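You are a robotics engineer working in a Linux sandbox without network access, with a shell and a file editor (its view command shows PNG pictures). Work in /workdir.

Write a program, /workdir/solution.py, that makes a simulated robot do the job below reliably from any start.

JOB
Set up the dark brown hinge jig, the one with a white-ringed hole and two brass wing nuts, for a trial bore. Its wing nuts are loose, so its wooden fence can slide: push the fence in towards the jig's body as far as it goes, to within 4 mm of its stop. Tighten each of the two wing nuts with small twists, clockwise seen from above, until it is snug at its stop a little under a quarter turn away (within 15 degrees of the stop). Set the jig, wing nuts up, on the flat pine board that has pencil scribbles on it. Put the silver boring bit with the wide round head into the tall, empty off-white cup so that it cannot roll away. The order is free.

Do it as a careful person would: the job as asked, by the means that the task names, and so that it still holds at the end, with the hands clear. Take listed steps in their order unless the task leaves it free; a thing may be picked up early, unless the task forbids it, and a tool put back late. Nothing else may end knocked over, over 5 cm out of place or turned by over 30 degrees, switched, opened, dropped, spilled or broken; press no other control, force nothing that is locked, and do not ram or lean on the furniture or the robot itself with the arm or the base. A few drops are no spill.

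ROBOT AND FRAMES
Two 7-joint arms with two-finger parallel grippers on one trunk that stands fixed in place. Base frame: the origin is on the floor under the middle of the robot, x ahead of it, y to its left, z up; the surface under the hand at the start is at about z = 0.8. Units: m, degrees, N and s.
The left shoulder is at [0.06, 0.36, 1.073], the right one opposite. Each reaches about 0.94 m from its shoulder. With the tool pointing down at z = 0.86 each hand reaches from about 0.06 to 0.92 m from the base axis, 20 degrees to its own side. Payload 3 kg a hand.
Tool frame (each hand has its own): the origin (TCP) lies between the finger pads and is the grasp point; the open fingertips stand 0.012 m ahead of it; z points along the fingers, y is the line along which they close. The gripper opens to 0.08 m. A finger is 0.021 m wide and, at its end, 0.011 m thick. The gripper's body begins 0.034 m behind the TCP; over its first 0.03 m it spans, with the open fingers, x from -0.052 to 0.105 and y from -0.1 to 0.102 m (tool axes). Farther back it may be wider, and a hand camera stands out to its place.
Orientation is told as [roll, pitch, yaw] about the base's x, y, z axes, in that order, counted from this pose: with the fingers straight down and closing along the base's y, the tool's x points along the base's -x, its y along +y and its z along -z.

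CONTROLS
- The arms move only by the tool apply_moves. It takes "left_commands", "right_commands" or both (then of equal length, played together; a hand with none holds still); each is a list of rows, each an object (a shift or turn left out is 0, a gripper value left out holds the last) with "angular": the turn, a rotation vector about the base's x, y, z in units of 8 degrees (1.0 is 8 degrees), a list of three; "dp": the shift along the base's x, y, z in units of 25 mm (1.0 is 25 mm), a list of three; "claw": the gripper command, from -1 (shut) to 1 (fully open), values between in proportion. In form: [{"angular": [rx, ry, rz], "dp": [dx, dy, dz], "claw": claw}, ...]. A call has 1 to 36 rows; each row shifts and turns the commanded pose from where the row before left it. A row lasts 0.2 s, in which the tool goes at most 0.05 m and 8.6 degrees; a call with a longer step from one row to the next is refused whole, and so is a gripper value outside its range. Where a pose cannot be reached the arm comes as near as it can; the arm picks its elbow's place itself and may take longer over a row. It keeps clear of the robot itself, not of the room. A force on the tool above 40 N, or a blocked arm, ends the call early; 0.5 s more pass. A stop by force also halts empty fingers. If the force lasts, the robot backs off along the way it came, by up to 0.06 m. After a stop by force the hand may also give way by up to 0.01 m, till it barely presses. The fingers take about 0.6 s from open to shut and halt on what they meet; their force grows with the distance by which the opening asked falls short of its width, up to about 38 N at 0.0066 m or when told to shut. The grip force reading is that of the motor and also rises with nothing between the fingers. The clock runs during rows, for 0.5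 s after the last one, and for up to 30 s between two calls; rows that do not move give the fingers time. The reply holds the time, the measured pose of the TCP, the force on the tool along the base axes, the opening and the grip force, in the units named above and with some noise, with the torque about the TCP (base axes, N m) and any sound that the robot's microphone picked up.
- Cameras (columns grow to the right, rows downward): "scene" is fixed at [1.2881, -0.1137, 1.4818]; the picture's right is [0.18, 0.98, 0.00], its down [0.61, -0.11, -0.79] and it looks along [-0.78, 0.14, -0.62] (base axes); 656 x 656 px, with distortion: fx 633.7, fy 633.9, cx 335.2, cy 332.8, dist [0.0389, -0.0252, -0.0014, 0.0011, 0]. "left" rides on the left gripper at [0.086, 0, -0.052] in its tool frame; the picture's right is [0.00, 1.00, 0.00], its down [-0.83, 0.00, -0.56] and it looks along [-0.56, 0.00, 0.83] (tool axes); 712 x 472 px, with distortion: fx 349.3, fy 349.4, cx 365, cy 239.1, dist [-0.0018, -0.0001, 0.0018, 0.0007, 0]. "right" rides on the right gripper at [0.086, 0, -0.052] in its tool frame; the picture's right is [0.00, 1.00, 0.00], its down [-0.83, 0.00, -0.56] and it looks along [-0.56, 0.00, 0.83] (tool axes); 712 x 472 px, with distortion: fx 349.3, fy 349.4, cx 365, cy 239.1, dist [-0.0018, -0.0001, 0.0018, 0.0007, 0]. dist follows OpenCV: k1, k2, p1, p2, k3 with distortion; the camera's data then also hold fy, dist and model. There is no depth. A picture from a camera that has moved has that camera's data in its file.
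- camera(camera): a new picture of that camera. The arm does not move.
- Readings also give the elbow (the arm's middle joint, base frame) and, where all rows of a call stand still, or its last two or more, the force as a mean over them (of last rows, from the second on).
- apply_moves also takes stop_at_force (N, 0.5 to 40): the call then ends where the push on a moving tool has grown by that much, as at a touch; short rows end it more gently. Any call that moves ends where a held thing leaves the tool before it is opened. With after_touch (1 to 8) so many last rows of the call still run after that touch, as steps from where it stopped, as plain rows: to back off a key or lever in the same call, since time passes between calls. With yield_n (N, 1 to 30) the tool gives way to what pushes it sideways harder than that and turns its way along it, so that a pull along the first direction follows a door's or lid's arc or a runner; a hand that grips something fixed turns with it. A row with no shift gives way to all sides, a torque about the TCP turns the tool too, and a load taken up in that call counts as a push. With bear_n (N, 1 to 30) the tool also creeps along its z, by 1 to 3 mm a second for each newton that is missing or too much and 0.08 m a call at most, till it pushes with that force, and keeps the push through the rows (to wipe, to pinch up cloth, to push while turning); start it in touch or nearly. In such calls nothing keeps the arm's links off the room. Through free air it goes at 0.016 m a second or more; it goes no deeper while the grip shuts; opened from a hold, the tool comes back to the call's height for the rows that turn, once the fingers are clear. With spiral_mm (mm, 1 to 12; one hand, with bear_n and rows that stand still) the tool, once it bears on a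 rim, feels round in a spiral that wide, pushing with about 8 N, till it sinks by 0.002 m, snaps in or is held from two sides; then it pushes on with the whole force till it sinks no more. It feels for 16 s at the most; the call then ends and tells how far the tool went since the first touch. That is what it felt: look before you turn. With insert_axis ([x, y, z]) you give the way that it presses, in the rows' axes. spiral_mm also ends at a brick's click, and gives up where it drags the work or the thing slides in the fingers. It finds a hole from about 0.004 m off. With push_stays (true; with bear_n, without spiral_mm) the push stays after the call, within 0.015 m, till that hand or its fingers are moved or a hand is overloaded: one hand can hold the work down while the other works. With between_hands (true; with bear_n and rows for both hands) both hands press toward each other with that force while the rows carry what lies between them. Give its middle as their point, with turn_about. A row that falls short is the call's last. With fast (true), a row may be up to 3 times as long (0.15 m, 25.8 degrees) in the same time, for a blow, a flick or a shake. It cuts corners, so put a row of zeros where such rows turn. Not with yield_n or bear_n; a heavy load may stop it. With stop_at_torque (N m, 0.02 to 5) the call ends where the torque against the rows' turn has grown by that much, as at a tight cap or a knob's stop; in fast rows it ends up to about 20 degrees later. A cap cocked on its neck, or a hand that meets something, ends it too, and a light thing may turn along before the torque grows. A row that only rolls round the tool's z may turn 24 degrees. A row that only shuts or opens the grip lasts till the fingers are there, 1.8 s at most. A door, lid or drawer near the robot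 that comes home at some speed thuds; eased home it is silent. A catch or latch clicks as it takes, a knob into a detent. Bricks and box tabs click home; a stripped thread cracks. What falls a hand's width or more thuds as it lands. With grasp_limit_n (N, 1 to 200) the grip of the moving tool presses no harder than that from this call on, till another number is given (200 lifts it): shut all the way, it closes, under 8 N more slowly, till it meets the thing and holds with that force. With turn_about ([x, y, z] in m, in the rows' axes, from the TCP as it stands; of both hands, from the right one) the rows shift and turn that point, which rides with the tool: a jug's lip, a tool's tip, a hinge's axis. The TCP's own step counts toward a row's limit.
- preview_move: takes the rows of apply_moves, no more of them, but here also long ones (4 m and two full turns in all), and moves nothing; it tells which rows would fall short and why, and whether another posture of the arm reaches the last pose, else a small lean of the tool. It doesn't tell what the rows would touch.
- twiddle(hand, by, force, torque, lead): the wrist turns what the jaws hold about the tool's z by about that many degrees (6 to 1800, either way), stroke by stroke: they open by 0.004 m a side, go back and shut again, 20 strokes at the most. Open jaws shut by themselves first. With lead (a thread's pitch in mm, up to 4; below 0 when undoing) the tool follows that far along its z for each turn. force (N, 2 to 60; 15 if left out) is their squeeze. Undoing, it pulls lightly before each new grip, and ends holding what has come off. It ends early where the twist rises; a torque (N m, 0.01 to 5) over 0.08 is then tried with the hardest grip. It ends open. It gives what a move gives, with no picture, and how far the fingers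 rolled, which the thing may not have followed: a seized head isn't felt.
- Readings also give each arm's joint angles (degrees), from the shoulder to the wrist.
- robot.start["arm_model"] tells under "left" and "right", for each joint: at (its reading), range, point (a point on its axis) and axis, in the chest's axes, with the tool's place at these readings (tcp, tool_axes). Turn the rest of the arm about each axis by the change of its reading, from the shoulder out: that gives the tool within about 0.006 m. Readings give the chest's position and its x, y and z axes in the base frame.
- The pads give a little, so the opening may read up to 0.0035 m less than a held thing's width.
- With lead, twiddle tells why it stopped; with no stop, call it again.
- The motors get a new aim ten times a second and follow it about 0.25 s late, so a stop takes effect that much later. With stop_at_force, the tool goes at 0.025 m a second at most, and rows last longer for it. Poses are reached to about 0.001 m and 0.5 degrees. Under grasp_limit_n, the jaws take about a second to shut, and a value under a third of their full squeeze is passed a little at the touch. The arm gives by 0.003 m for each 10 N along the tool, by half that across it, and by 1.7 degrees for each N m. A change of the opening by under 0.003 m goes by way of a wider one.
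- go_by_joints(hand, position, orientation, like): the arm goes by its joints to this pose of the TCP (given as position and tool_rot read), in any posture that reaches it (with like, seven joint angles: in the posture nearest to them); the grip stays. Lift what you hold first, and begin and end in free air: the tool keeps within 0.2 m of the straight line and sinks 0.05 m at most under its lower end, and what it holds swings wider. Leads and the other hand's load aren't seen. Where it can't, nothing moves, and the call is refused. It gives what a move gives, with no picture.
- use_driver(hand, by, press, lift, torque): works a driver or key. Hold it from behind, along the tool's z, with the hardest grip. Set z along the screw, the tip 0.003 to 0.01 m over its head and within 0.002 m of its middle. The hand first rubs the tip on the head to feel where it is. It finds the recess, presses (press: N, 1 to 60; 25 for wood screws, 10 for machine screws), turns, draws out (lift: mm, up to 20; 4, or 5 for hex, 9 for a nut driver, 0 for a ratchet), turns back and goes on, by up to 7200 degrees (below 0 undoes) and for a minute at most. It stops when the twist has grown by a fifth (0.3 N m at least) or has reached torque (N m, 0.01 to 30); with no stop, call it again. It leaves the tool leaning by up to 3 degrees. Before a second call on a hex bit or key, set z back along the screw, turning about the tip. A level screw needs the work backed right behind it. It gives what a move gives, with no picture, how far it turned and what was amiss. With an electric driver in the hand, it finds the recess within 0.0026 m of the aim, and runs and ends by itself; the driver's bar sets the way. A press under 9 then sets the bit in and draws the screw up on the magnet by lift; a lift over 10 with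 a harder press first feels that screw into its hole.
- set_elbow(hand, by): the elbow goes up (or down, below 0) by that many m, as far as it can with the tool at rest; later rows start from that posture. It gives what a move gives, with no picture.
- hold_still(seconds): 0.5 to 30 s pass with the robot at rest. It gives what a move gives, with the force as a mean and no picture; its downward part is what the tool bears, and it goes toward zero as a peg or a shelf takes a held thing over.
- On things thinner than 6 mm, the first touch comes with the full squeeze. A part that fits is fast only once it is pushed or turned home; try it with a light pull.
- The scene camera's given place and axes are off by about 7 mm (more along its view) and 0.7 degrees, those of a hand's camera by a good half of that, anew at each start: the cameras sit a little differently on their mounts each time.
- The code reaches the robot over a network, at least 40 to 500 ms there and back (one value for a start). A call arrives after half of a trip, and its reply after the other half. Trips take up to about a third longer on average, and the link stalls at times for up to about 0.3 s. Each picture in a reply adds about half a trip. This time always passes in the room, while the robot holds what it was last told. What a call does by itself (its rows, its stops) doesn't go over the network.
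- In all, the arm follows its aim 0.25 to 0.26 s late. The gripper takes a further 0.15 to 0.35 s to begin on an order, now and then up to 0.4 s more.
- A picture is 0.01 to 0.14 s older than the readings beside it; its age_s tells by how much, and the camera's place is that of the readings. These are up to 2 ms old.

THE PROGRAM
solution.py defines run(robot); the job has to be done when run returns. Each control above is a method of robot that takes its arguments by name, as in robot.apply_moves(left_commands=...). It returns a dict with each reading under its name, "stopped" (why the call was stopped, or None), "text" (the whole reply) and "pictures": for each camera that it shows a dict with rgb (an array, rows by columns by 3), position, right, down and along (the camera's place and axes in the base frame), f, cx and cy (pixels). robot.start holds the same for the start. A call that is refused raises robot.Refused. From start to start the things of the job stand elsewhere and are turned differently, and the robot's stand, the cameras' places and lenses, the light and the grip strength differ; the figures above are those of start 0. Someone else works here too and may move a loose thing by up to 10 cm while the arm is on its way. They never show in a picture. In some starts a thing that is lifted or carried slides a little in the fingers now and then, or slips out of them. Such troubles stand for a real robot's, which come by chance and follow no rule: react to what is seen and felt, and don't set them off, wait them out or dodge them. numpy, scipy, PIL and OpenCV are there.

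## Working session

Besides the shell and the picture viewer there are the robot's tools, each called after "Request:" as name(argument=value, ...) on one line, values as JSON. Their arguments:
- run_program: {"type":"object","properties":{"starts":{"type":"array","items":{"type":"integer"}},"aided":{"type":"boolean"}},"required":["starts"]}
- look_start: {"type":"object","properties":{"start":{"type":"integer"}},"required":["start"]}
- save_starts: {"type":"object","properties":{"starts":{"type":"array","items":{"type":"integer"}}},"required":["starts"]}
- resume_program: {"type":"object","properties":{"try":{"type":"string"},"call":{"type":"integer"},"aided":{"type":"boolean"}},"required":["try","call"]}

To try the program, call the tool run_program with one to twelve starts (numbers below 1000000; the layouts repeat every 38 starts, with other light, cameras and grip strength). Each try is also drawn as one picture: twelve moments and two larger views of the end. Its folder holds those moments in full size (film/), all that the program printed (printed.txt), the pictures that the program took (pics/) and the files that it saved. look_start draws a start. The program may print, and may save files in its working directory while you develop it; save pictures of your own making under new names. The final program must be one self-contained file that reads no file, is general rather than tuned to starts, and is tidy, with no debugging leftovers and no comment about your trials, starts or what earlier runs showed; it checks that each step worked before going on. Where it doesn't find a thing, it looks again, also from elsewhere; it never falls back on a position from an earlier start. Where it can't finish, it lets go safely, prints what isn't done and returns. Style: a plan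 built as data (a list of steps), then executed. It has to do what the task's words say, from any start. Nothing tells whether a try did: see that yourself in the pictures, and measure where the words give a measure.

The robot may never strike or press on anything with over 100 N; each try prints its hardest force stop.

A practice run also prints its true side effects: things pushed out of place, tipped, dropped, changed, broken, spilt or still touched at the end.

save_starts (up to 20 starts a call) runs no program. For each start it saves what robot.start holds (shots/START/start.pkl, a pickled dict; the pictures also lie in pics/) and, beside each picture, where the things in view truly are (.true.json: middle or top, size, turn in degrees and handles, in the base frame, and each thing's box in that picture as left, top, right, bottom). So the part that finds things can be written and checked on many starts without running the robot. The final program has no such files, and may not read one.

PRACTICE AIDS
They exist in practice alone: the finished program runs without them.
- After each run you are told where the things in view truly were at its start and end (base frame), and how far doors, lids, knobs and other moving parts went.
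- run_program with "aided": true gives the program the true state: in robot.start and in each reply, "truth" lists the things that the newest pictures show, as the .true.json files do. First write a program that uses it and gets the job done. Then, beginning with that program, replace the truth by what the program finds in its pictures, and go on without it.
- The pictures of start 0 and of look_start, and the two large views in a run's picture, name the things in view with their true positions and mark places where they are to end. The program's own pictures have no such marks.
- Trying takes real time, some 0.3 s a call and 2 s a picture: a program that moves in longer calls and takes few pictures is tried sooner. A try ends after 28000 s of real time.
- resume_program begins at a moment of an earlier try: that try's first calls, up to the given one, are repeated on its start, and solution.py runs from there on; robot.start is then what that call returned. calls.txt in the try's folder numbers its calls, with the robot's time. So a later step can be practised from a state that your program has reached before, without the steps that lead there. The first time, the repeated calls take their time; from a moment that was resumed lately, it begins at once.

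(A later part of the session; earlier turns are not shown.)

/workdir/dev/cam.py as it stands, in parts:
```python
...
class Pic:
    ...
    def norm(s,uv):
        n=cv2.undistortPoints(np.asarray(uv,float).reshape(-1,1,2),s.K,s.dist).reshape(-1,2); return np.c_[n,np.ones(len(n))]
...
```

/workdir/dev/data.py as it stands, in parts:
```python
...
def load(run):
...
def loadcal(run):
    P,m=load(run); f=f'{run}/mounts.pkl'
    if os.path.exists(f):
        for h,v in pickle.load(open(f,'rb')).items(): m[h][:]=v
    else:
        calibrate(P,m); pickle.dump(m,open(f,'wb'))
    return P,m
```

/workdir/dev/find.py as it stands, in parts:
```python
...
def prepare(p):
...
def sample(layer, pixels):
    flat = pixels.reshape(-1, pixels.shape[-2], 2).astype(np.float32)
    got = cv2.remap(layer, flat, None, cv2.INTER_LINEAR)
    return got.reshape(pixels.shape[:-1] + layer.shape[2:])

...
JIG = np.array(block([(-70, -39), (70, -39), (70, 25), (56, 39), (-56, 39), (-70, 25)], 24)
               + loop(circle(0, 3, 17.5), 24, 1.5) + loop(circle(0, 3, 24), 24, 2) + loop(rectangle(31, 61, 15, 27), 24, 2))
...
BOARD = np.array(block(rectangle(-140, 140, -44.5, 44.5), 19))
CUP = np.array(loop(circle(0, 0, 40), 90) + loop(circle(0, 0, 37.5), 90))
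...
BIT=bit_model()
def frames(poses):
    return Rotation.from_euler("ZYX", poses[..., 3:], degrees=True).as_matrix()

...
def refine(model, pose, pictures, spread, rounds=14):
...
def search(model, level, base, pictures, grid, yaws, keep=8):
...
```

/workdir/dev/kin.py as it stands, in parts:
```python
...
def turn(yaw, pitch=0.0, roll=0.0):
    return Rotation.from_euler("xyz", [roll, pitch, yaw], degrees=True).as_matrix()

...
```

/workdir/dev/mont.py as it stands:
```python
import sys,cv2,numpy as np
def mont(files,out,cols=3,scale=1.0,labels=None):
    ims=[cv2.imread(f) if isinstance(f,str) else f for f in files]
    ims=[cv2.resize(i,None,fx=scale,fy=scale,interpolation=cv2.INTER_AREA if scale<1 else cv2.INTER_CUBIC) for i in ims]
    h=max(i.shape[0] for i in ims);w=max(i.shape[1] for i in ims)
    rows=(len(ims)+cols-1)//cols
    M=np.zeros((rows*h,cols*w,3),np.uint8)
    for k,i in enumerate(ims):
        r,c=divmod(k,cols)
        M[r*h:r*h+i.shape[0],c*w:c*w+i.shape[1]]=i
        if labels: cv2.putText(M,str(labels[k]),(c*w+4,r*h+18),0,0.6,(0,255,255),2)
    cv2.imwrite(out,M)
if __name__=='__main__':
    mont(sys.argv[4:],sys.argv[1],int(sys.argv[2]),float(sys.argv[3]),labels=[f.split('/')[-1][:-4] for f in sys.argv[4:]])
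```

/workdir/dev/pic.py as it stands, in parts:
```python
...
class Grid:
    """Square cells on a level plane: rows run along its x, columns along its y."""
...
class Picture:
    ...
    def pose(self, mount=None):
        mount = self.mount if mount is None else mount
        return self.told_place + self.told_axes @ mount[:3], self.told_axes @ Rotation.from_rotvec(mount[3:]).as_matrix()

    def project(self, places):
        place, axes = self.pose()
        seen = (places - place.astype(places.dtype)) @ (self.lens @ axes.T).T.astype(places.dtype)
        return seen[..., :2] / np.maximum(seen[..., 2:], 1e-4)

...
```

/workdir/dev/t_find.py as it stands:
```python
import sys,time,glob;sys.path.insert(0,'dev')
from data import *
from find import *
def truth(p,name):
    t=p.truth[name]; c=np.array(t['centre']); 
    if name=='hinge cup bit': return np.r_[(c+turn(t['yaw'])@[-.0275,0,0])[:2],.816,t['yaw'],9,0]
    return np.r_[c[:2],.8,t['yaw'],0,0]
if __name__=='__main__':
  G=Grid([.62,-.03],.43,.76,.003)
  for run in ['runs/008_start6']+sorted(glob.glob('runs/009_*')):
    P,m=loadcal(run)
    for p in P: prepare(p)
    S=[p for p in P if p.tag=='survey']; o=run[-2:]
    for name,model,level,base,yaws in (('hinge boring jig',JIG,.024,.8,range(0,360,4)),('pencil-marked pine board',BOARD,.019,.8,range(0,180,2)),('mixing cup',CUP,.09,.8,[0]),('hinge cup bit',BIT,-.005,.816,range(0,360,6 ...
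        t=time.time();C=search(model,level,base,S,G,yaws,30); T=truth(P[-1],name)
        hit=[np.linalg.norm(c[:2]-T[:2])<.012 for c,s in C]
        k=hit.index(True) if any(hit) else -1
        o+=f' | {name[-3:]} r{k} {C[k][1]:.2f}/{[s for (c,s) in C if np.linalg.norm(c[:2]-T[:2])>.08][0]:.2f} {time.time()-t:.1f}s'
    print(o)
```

View /workdir/dev/v.png

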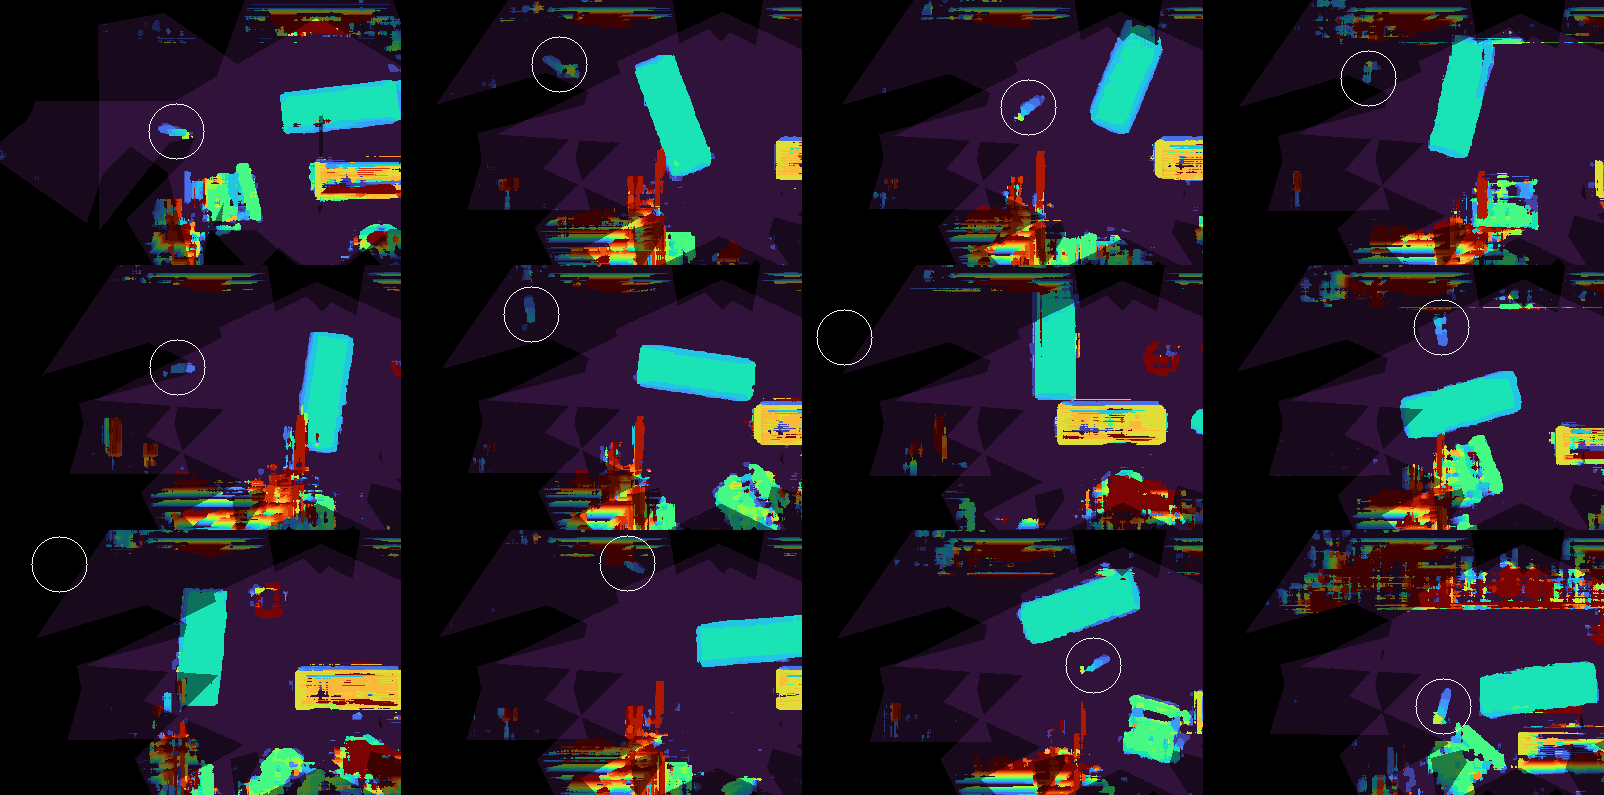

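```bash
cd /workdir; cat > dev/t3.py <<'E'
import sys,time,glob;sys.path.insert(0,'dev')
from t_find import *
from mont import mont
rng=np.random.default_rng(1)
ims=[]
def draw(p,model,pose,half=.09):
    R=frames(pose); pts=model[:,:3]@R.T+pose[:3]; vis=(((p.told_place-pts)*(model[:,6:9]@R.T)).sum(1)>0)&(model[:,9]>0)
    px=p.project(pts[vis]); c=px.mean(0); r=max(40,np.abs(px-c).max()*1.15); k=110/r
    M=np.array([[k,0,110-k*c[0]],[0,k,110-k*c[1]]]); im=cv2.warpAffine(p.rgb,M,(220,220),flags=cv2.INTER_CUBIC)[:,:,::-1].copy()
    for q in px*k+M[:,2]: im[int(round(q[1])),int(round(q[0]))]=(0,255,0)
    return im
if __name__=='__main__':
  for run in ['runs/008_start6']+sorted(glob.glob('runs/009_*')):
    P,m=loadcal(run)
    for p in P: prepare(p)
    o=run[-2:]
    for name,model,sp in (('hinge boring jig',JIG,[.003,.003,.002,2,1,1]),('pencil-marked pine board',BOARD,[.003,.003,.002,1,0,0]),('mixing cup',CUP,[.003,.003,.002,0,0,0]),('hinge cup bit',BIT,[.004,.004,.002,4,2,0])):
        T=truth(P[-1],name); ps=[p for p in P if p.tag==name]
        t=time.time(); pose,s=refine(model,T+np.array(sp)*rng.normal(size=6)*.8,ps,sp); d=pose-T
        d[:3]=turn(-T[3])@d[:3]*1000
        o+=f' | {name[-3:]} {s:.2f} '+' '.join('%.1f'%v for v in d[:3 if name[0]=='m' else 4 if name[0]=='p' else 6 if name[-1]=='g' else 5])
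        if name[-1] in 'tg': ims.append(draw(ps[0],model,pose))
    print(o,'%.2f'%(time.time()-t))
  mont(ims,'dev/v.png',7,1)
E
python3 dev/t3.py
```

```text
t6 | jig 0.72 0.5 0.1 0.7 -0.4 0.5 0.0 | ard 0.79 -0.6 -0.1 -0.7 -0.1 | cup 0.60 0.1 -0.0 1.3 | bit 0.34 0.3 -0.8 0.4 0.0 -1.4 0.19
45 | jig 0.78 -0.5 0.5 -0.6 0.1 0.6 0.4 | ard 0.79 0.9 0.5 -0.2 0.4 | cup 0.55 0.2 0.5 2.1 | bit 0.44 -1.6 -0.3 0.6 0.2 1.7 0.16
47 | jig 0.77 0.3 -0.8 0.1 -0.2 0.2 -0.1 | ard 0.83 -0.1 -0.0 -0.8 -0.2 | cup 0.57 -0.3 0.4 2.5 | bit 0.37 -1.3 0.4 -0.4 -1.1 -2.1 0.16
49 | jig 0.71 0.7 -0.8 0.2 0.3 0.3 -0.5 | ard 0.83 -0.3 -1.0 -0.5 0.0 | cup 0.52 -0.7 0.5 3.7 | bit 0.41 0.1 -0.9 0.6 0.4 -0.7 0.16
51 | jig 0.74 0.5 -0.6 0.3 -0.2 -0.5 -0.5 | ard 0.76 -0.5 -0.2 -0.4 0.3 | cup 0.53 -0.4 0.4 3.2 | bit 0.41 -0.9 0.8 -0.6 -0.6 -2.3 0.16
57 | jig 0.76 -0.0 -0.9 0.1 -0.0 -0.1 -0.5 | ard 0.80 0.4 -0.7 -0.3 0.5 | cup 0.63 0.4 -0.0 1.5 | bit 0.40 -0.1 0.1 0.8 -0.4 -0.6 0.16
58 | jig 0.74 1.0 0.6 0.2 -0.3 0.3 -1.1 | ard 0.83 -0.9 -0.4 -0.7 0.0 | cup 0.56 0.8 -0.5 1.5 | bit 0.41 -1.4 -0.5 -0.2 -0.2 1.4 0.16
62 | jig 0.67 0.5 0.8 0.1 0.1 -0.3 -0.2 | ard 0.80 0.3 -0.6 -0.4 0.2 | cup 0.54 -0.2 -0.6 3.8 | bit 0.37 -1.8 -1.0 -1.7 -1.6 1.6 0.16
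66 | jig 0.75 -0.7 -0.5 0.2 -0.1 -0.3 -0.0 | ard 0.78 0.8 0.3 -0.5 0.3 | cup 0.58 -0.2 -0.9 1.6 | bit 0.44 -0.5 0.6 0.1 -0.2 0.3 0.16
67 | jig 0.78 1.2 0.3 -0.9 -0.2 0.3 0.7 | ard 0.80 0.6 0.2 -0.1 -0.2 | cup 0.55 1.3 -1.0 1.0 | bit 0.46 -0.2 -0.3 0.5 -0.2 0.0 0.15
68 | jig 0.76 -0.1 -0.1 0.5 0.3 0.2 -0.3 | ard 0.81 -0.9 -0.2 -0.8 0.2 | cup 0.59 -0.0 -0.9 1.0 | bit 0.38 -1.3 0.6 -0.6 0.1 -2.3 0.15
70 | jig 0.76 0.3 0.7 0.2 -0.4 -0.1 -0.8 | ard 0.80 0.1 -0.1 -0.3 -0.4 | cup 0.57 0.2 -0.2 3.2 | bit 0.29 -0.2 -0.7 0.8 0.3 -0.5 0.17
74 | jig 0.75 0.4 0.3 0.5 0.4 0.4 0.7 | ard 0.78 0.4 -0.3 -0.4 0.2 | cup 0.55 -0.6 1.0 1.2 | bit 0.44 0.6 -0.8 -0.8 0.2 -2.7 0.15
```

View /workdir/dev/v.png

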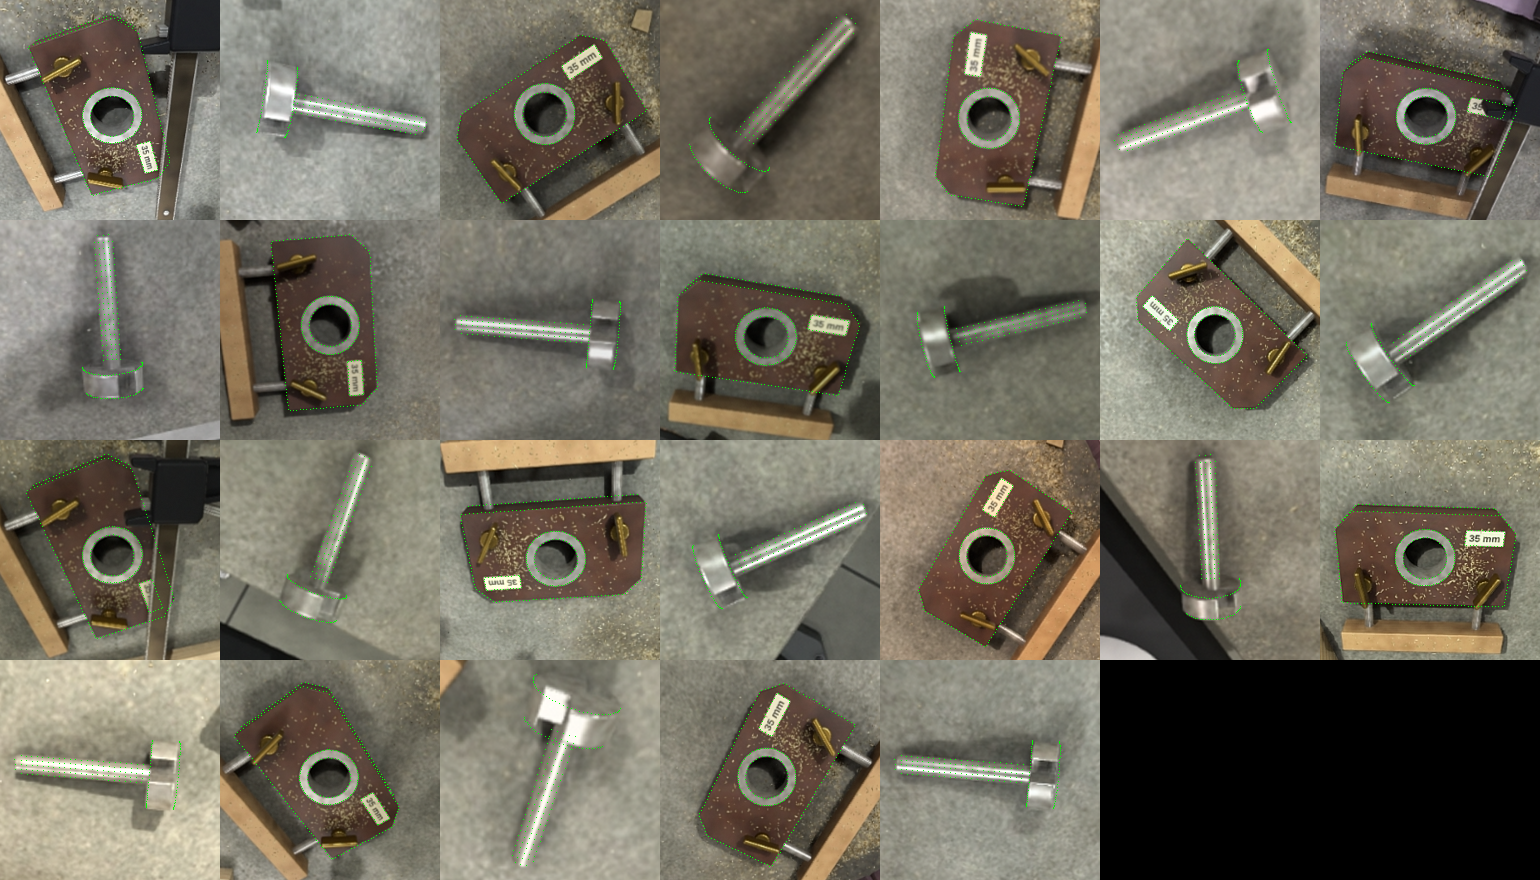

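```bash
cd /workdir; cat > dev/t4.py <<'E'
import sys,time,glob;sys.path.insert(0,'dev')
from t3 import *
def tones(points,pose,ps,layer='tones'):
    pts=np.array(points)/1000@frames(pose).T+pose[:3]; out=[]
    for p in ps:
        px=p.project(pts)[None]; c=sample(p.clear,px)[0]>.99
        if c.mean()>.6: out.append(sample(getattr(p,layer),px)[0][c].mean(0))
    return np.array(out)
G=Grid([.62,-.03],.43,.76,.003)
ims=[];lab=[]
for run in ['runs/008_start6']+sorted(glob.glob('runs/009_*')):
    P,m=loadcal(run); S=[p for p in P if p.tag=='survey']
    for p in S:
        prepare(p); p.tones-=np.median(p.tones[p.clear>0],0); p.busy=np.linalg.norm(p.edges,axis=2)[...,None]*np.ones(2,np.float32)
    T=truth(P[-1],'hinge cup bit'); C=search(BIT,-.005,.816,S,G,range(0,360,6),60); R=[]
    for c,s0 in C:
        c[4]=9
        sh=tones([(x,0,0) for x in range(0,70,5)],c,S); 
        fl=[tones([(x,y,-8) for x in range(0,90,5)],c,S) for y in(-18,18)]
        if not(len(sh) and len(fl[0]) and len(fl[1])): continue
        chroma=max(np.abs(a.mean(0)[1:]).sum() for a in [sh]+fl)
        dark=min(a.mean(0)[0] for a in [sh]+fl)
        true=np.linalg.norm(c[:2]-T[:2])<.04
        if chroma>.2 or dark<-.8:
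            if true: print('gated true',chroma,dark)
            continue
        vis=[p for p in S if sample(p.clear,p.project(c[None,None,:3]))[0,0]>.5]
        pose,s=refine(BIT,c,vis,[.006,.006,0,4,0,0],8)
        R.append((s,np.linalg.norm(pose[:2]-T[:2])<.01,pose,vis,chroma,dark,s0))
    R.sort(key=lambda r:-r[0]); print(run[-2:],len(R),' '.join('%s%.2f(%d)'%('*' if r[1] else '',r[0],len(r[3])) for r in R[:6]),[np.round(r[4:],2) for r in R if r[1]][:1])
    for r in R[:3]:
        try: ims.append(draw(r[3][0],BIT,r[2])); lab.append('%s %.2f'%(run[-2:],r[0]))
        except Exception: pass
mont(ims,'dev/v.png',9,.75,lab)
E
python3 dev/t4.py
```

```text
t6 17 *0.36(4) 0.18(2) 0.18(4) 0.18(1) 0.16(6) 0.16(2) [array([ 0.02, -0.77,  0.29])]
45 8 *0.49(2) 0.23(2) 0.22(2) 0.21(3) 0.20(3) 0.19(3) [array([ 0.03, -0.57,  0.34])]
47 13 *0.35(4) 0.21(1) 0.20(2) 0.20(2) 0.19(2) 0.17(5) [array([ 0.05, -0.1 ,  0.33])]
49 12 *0.44(2) 0.30(3) 0.29(1) 0.27(1) 0.26(1) 0.18(1) [array([ 0.02, -0.22,  0.32])]
51 13 *0.32(1) 0.25(2) 0.24(1) 0.24(1) 0.21(2) 0.17(3) [array([ 0.04, -0.14,  0.29])]
57 14 *0.35(2) 0.29(1) 0.27(2) 0.26(3) 0.22(1) 0.20(2) [array([ 0.03, -0.38,  0.27])]
58 11 0.41(1) *0.33(1) 0.32(1) 0.28(2) 0.21(2) 0.21(3) [array([ 0.03, -0.29,  0.23])]
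62 18 *0.37(2) 0.25(2) 0.23(3) 0.22(2) 0.20(2) 0.18(2) [array([ 0.04, -0.09,  0.33])]
66 16 0.39(1) 0.35(1) 0.34(1) *0.29(1) 0.26(1) 0.22(1) [array([ 0.01, -0.41,  0.24])]
67 14 *0.38(2) 0.22(2) 0.21(1) 0.19(2) 0.19(3) 0.19(1) [array([ 0.07, -0.27,  0.32])]
68 11 *0.41(6) 0.38(1) 0.20(1) 0.19(3) 0.18(2) 0.17(2) [array([ 0.06, -0.29,  0.3 ])]
70 13 *0.39(3) 0.37(1) 0.26(1) 0.18(1) 0.18(2) 0.18(1) [array([0.04, 0.01, 0.31])]
74 9 *0.37(4) 0.27(1) 0.18(3) 0.17(1) 0.16(3) 0.14(3) [array([ 0.04, -0.14,  0.3 ])]
```

View /workdir/dev/v.png

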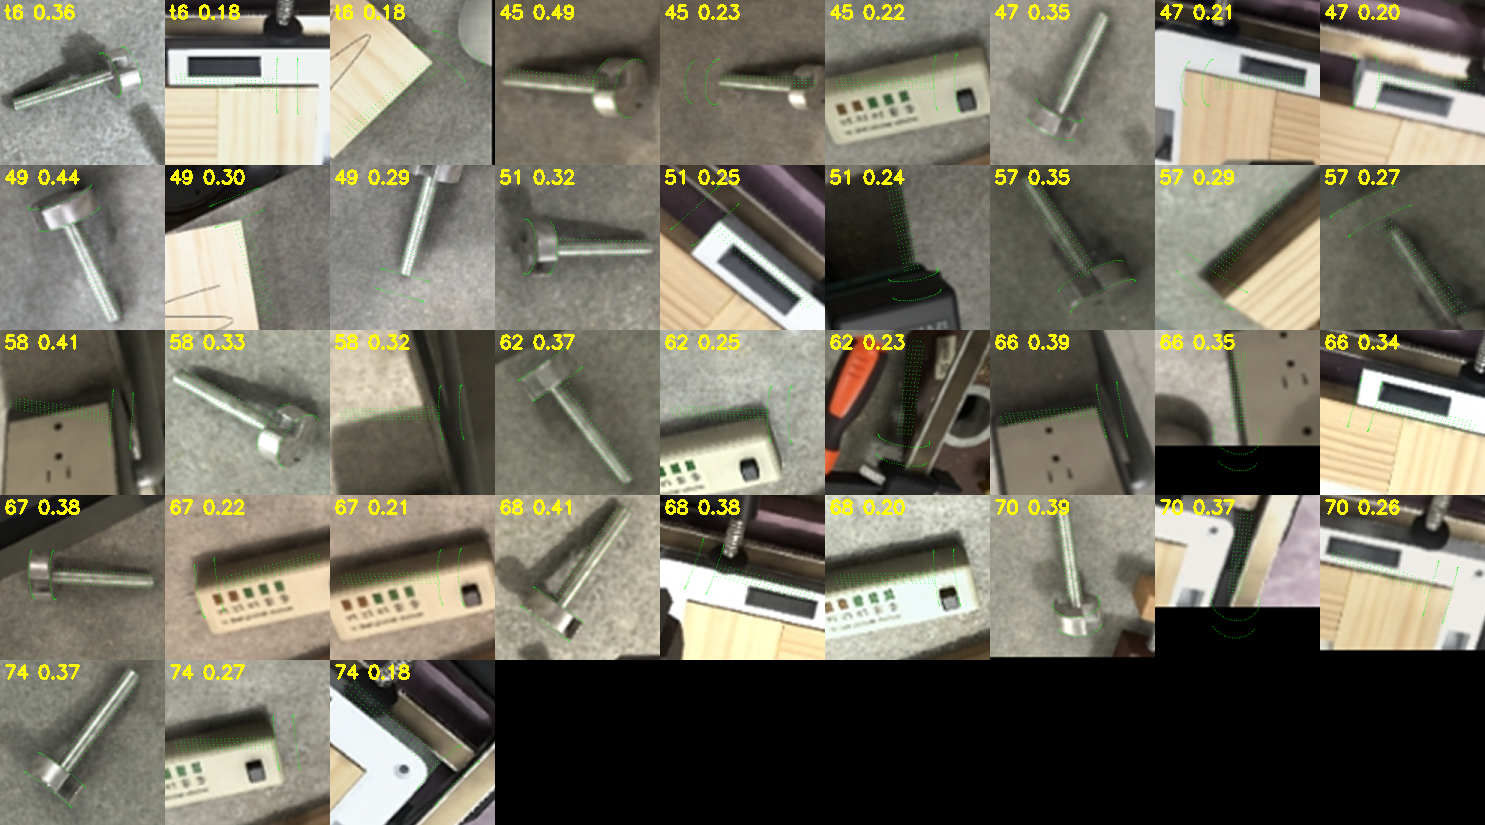

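```bash
cd /workdir; python3 - <<'E'
import sys;sys.path.insert(0,'dev')
import pickle
from mont import mont
ims=[pickle.load(open(f'runs/007_start7/c{k}.pkl','rb'))['rgb'][:,:,::-1].copy() for k in (1,5,6,7,8,9)]
ims[2]=ims[2][60:532]
mont(ims,'dev/v.png',3,.75)
E
grep -A1 -E "^grip|   bit" runs/007_start7/printed.txt | grep -E "bit|grip" | cut -c1-150
```

```text
   bit [0.331, -0.406, 0.818] [0.088, 0.035, 0.037] -117.0 0 [0.8, 0.837] cup [0.377, 0.265, 0.845] 0
grip right t=50.2 F=[0.1, 0.1, 1.3] T=[-0.03, 0.0, -0.02] open=0.0091 gf=32.9 stop=None
   bit [0.331, -0.405, 0.818] [0.088, 0.035, 0.037] -117.0 2 [0.799, 0.837] cup [0.377, 0.265, 0.845] 0
   bit [0.331, -0.407, 0.899] [0.088, 0.035, 0.037] -117.0 3 [0.878, 0.919] cup [0.377, 0.265, 0.845] 0
   bit [0.42, 0.004, 0.963] [0.088, 0.035, 0.037] 90.0 58 [0.916, 1.01] cup [0.377, 0.265, 0.845] 0
grip left t=68.8 F=[-0.3, 1.0, -0.1] T=[0.2, 0.0, 0.01] open=0.0094 gf=33.0 stop=None
   bit [0.42, 0.003, 0.962] [0.088, 0.035, 0.037] 90.0 57 [0.915, 1.009] cup [0.377, 0.265, 0.845] 0
grip right t=70.1 F=[0.0, 0.0, -0.5] T=[-0.02, 0.02, 0.02] open=0.0404 gf=0.0 stop=None
   bit [0.42, 0.002, 0.963] [0.088, 0.035, 0.037] 90.0 56 [0.916, 1.01] cup [0.377, 0.265, 0.845] 0
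   bit [0.378, 0.257, 0.967] [0.088, 0.035, 0.037] -90.0 100 [0.921, 1.014] cup [0.377, 0.265, 0.845] 0
   bit [0.378, 0.26, 0.844] [0.088, 0.035, 0.037] -89.0 100 [0.798, 0.891] cup [0.377, 0.265, 0.845] 0
grip left t=82.2 F=[-0.3, -1.0, 0.2] T=[0.01, -0.01, 0.03] open=0.024 gf=0.0 stop=None
   bit [0.378, 0.26, 0.845] [0.088, 0.035, 0.037] -89.0 99 [0.798, 0.891] cup [0.377, 0.265, 0.845] 0
   bit [0.376, 0.256, 0.844] [0.088, 0.035, 0.037] -91.0 100 [0.798, 0.891] cup [0.375, 0.262, 0.845] 0
```

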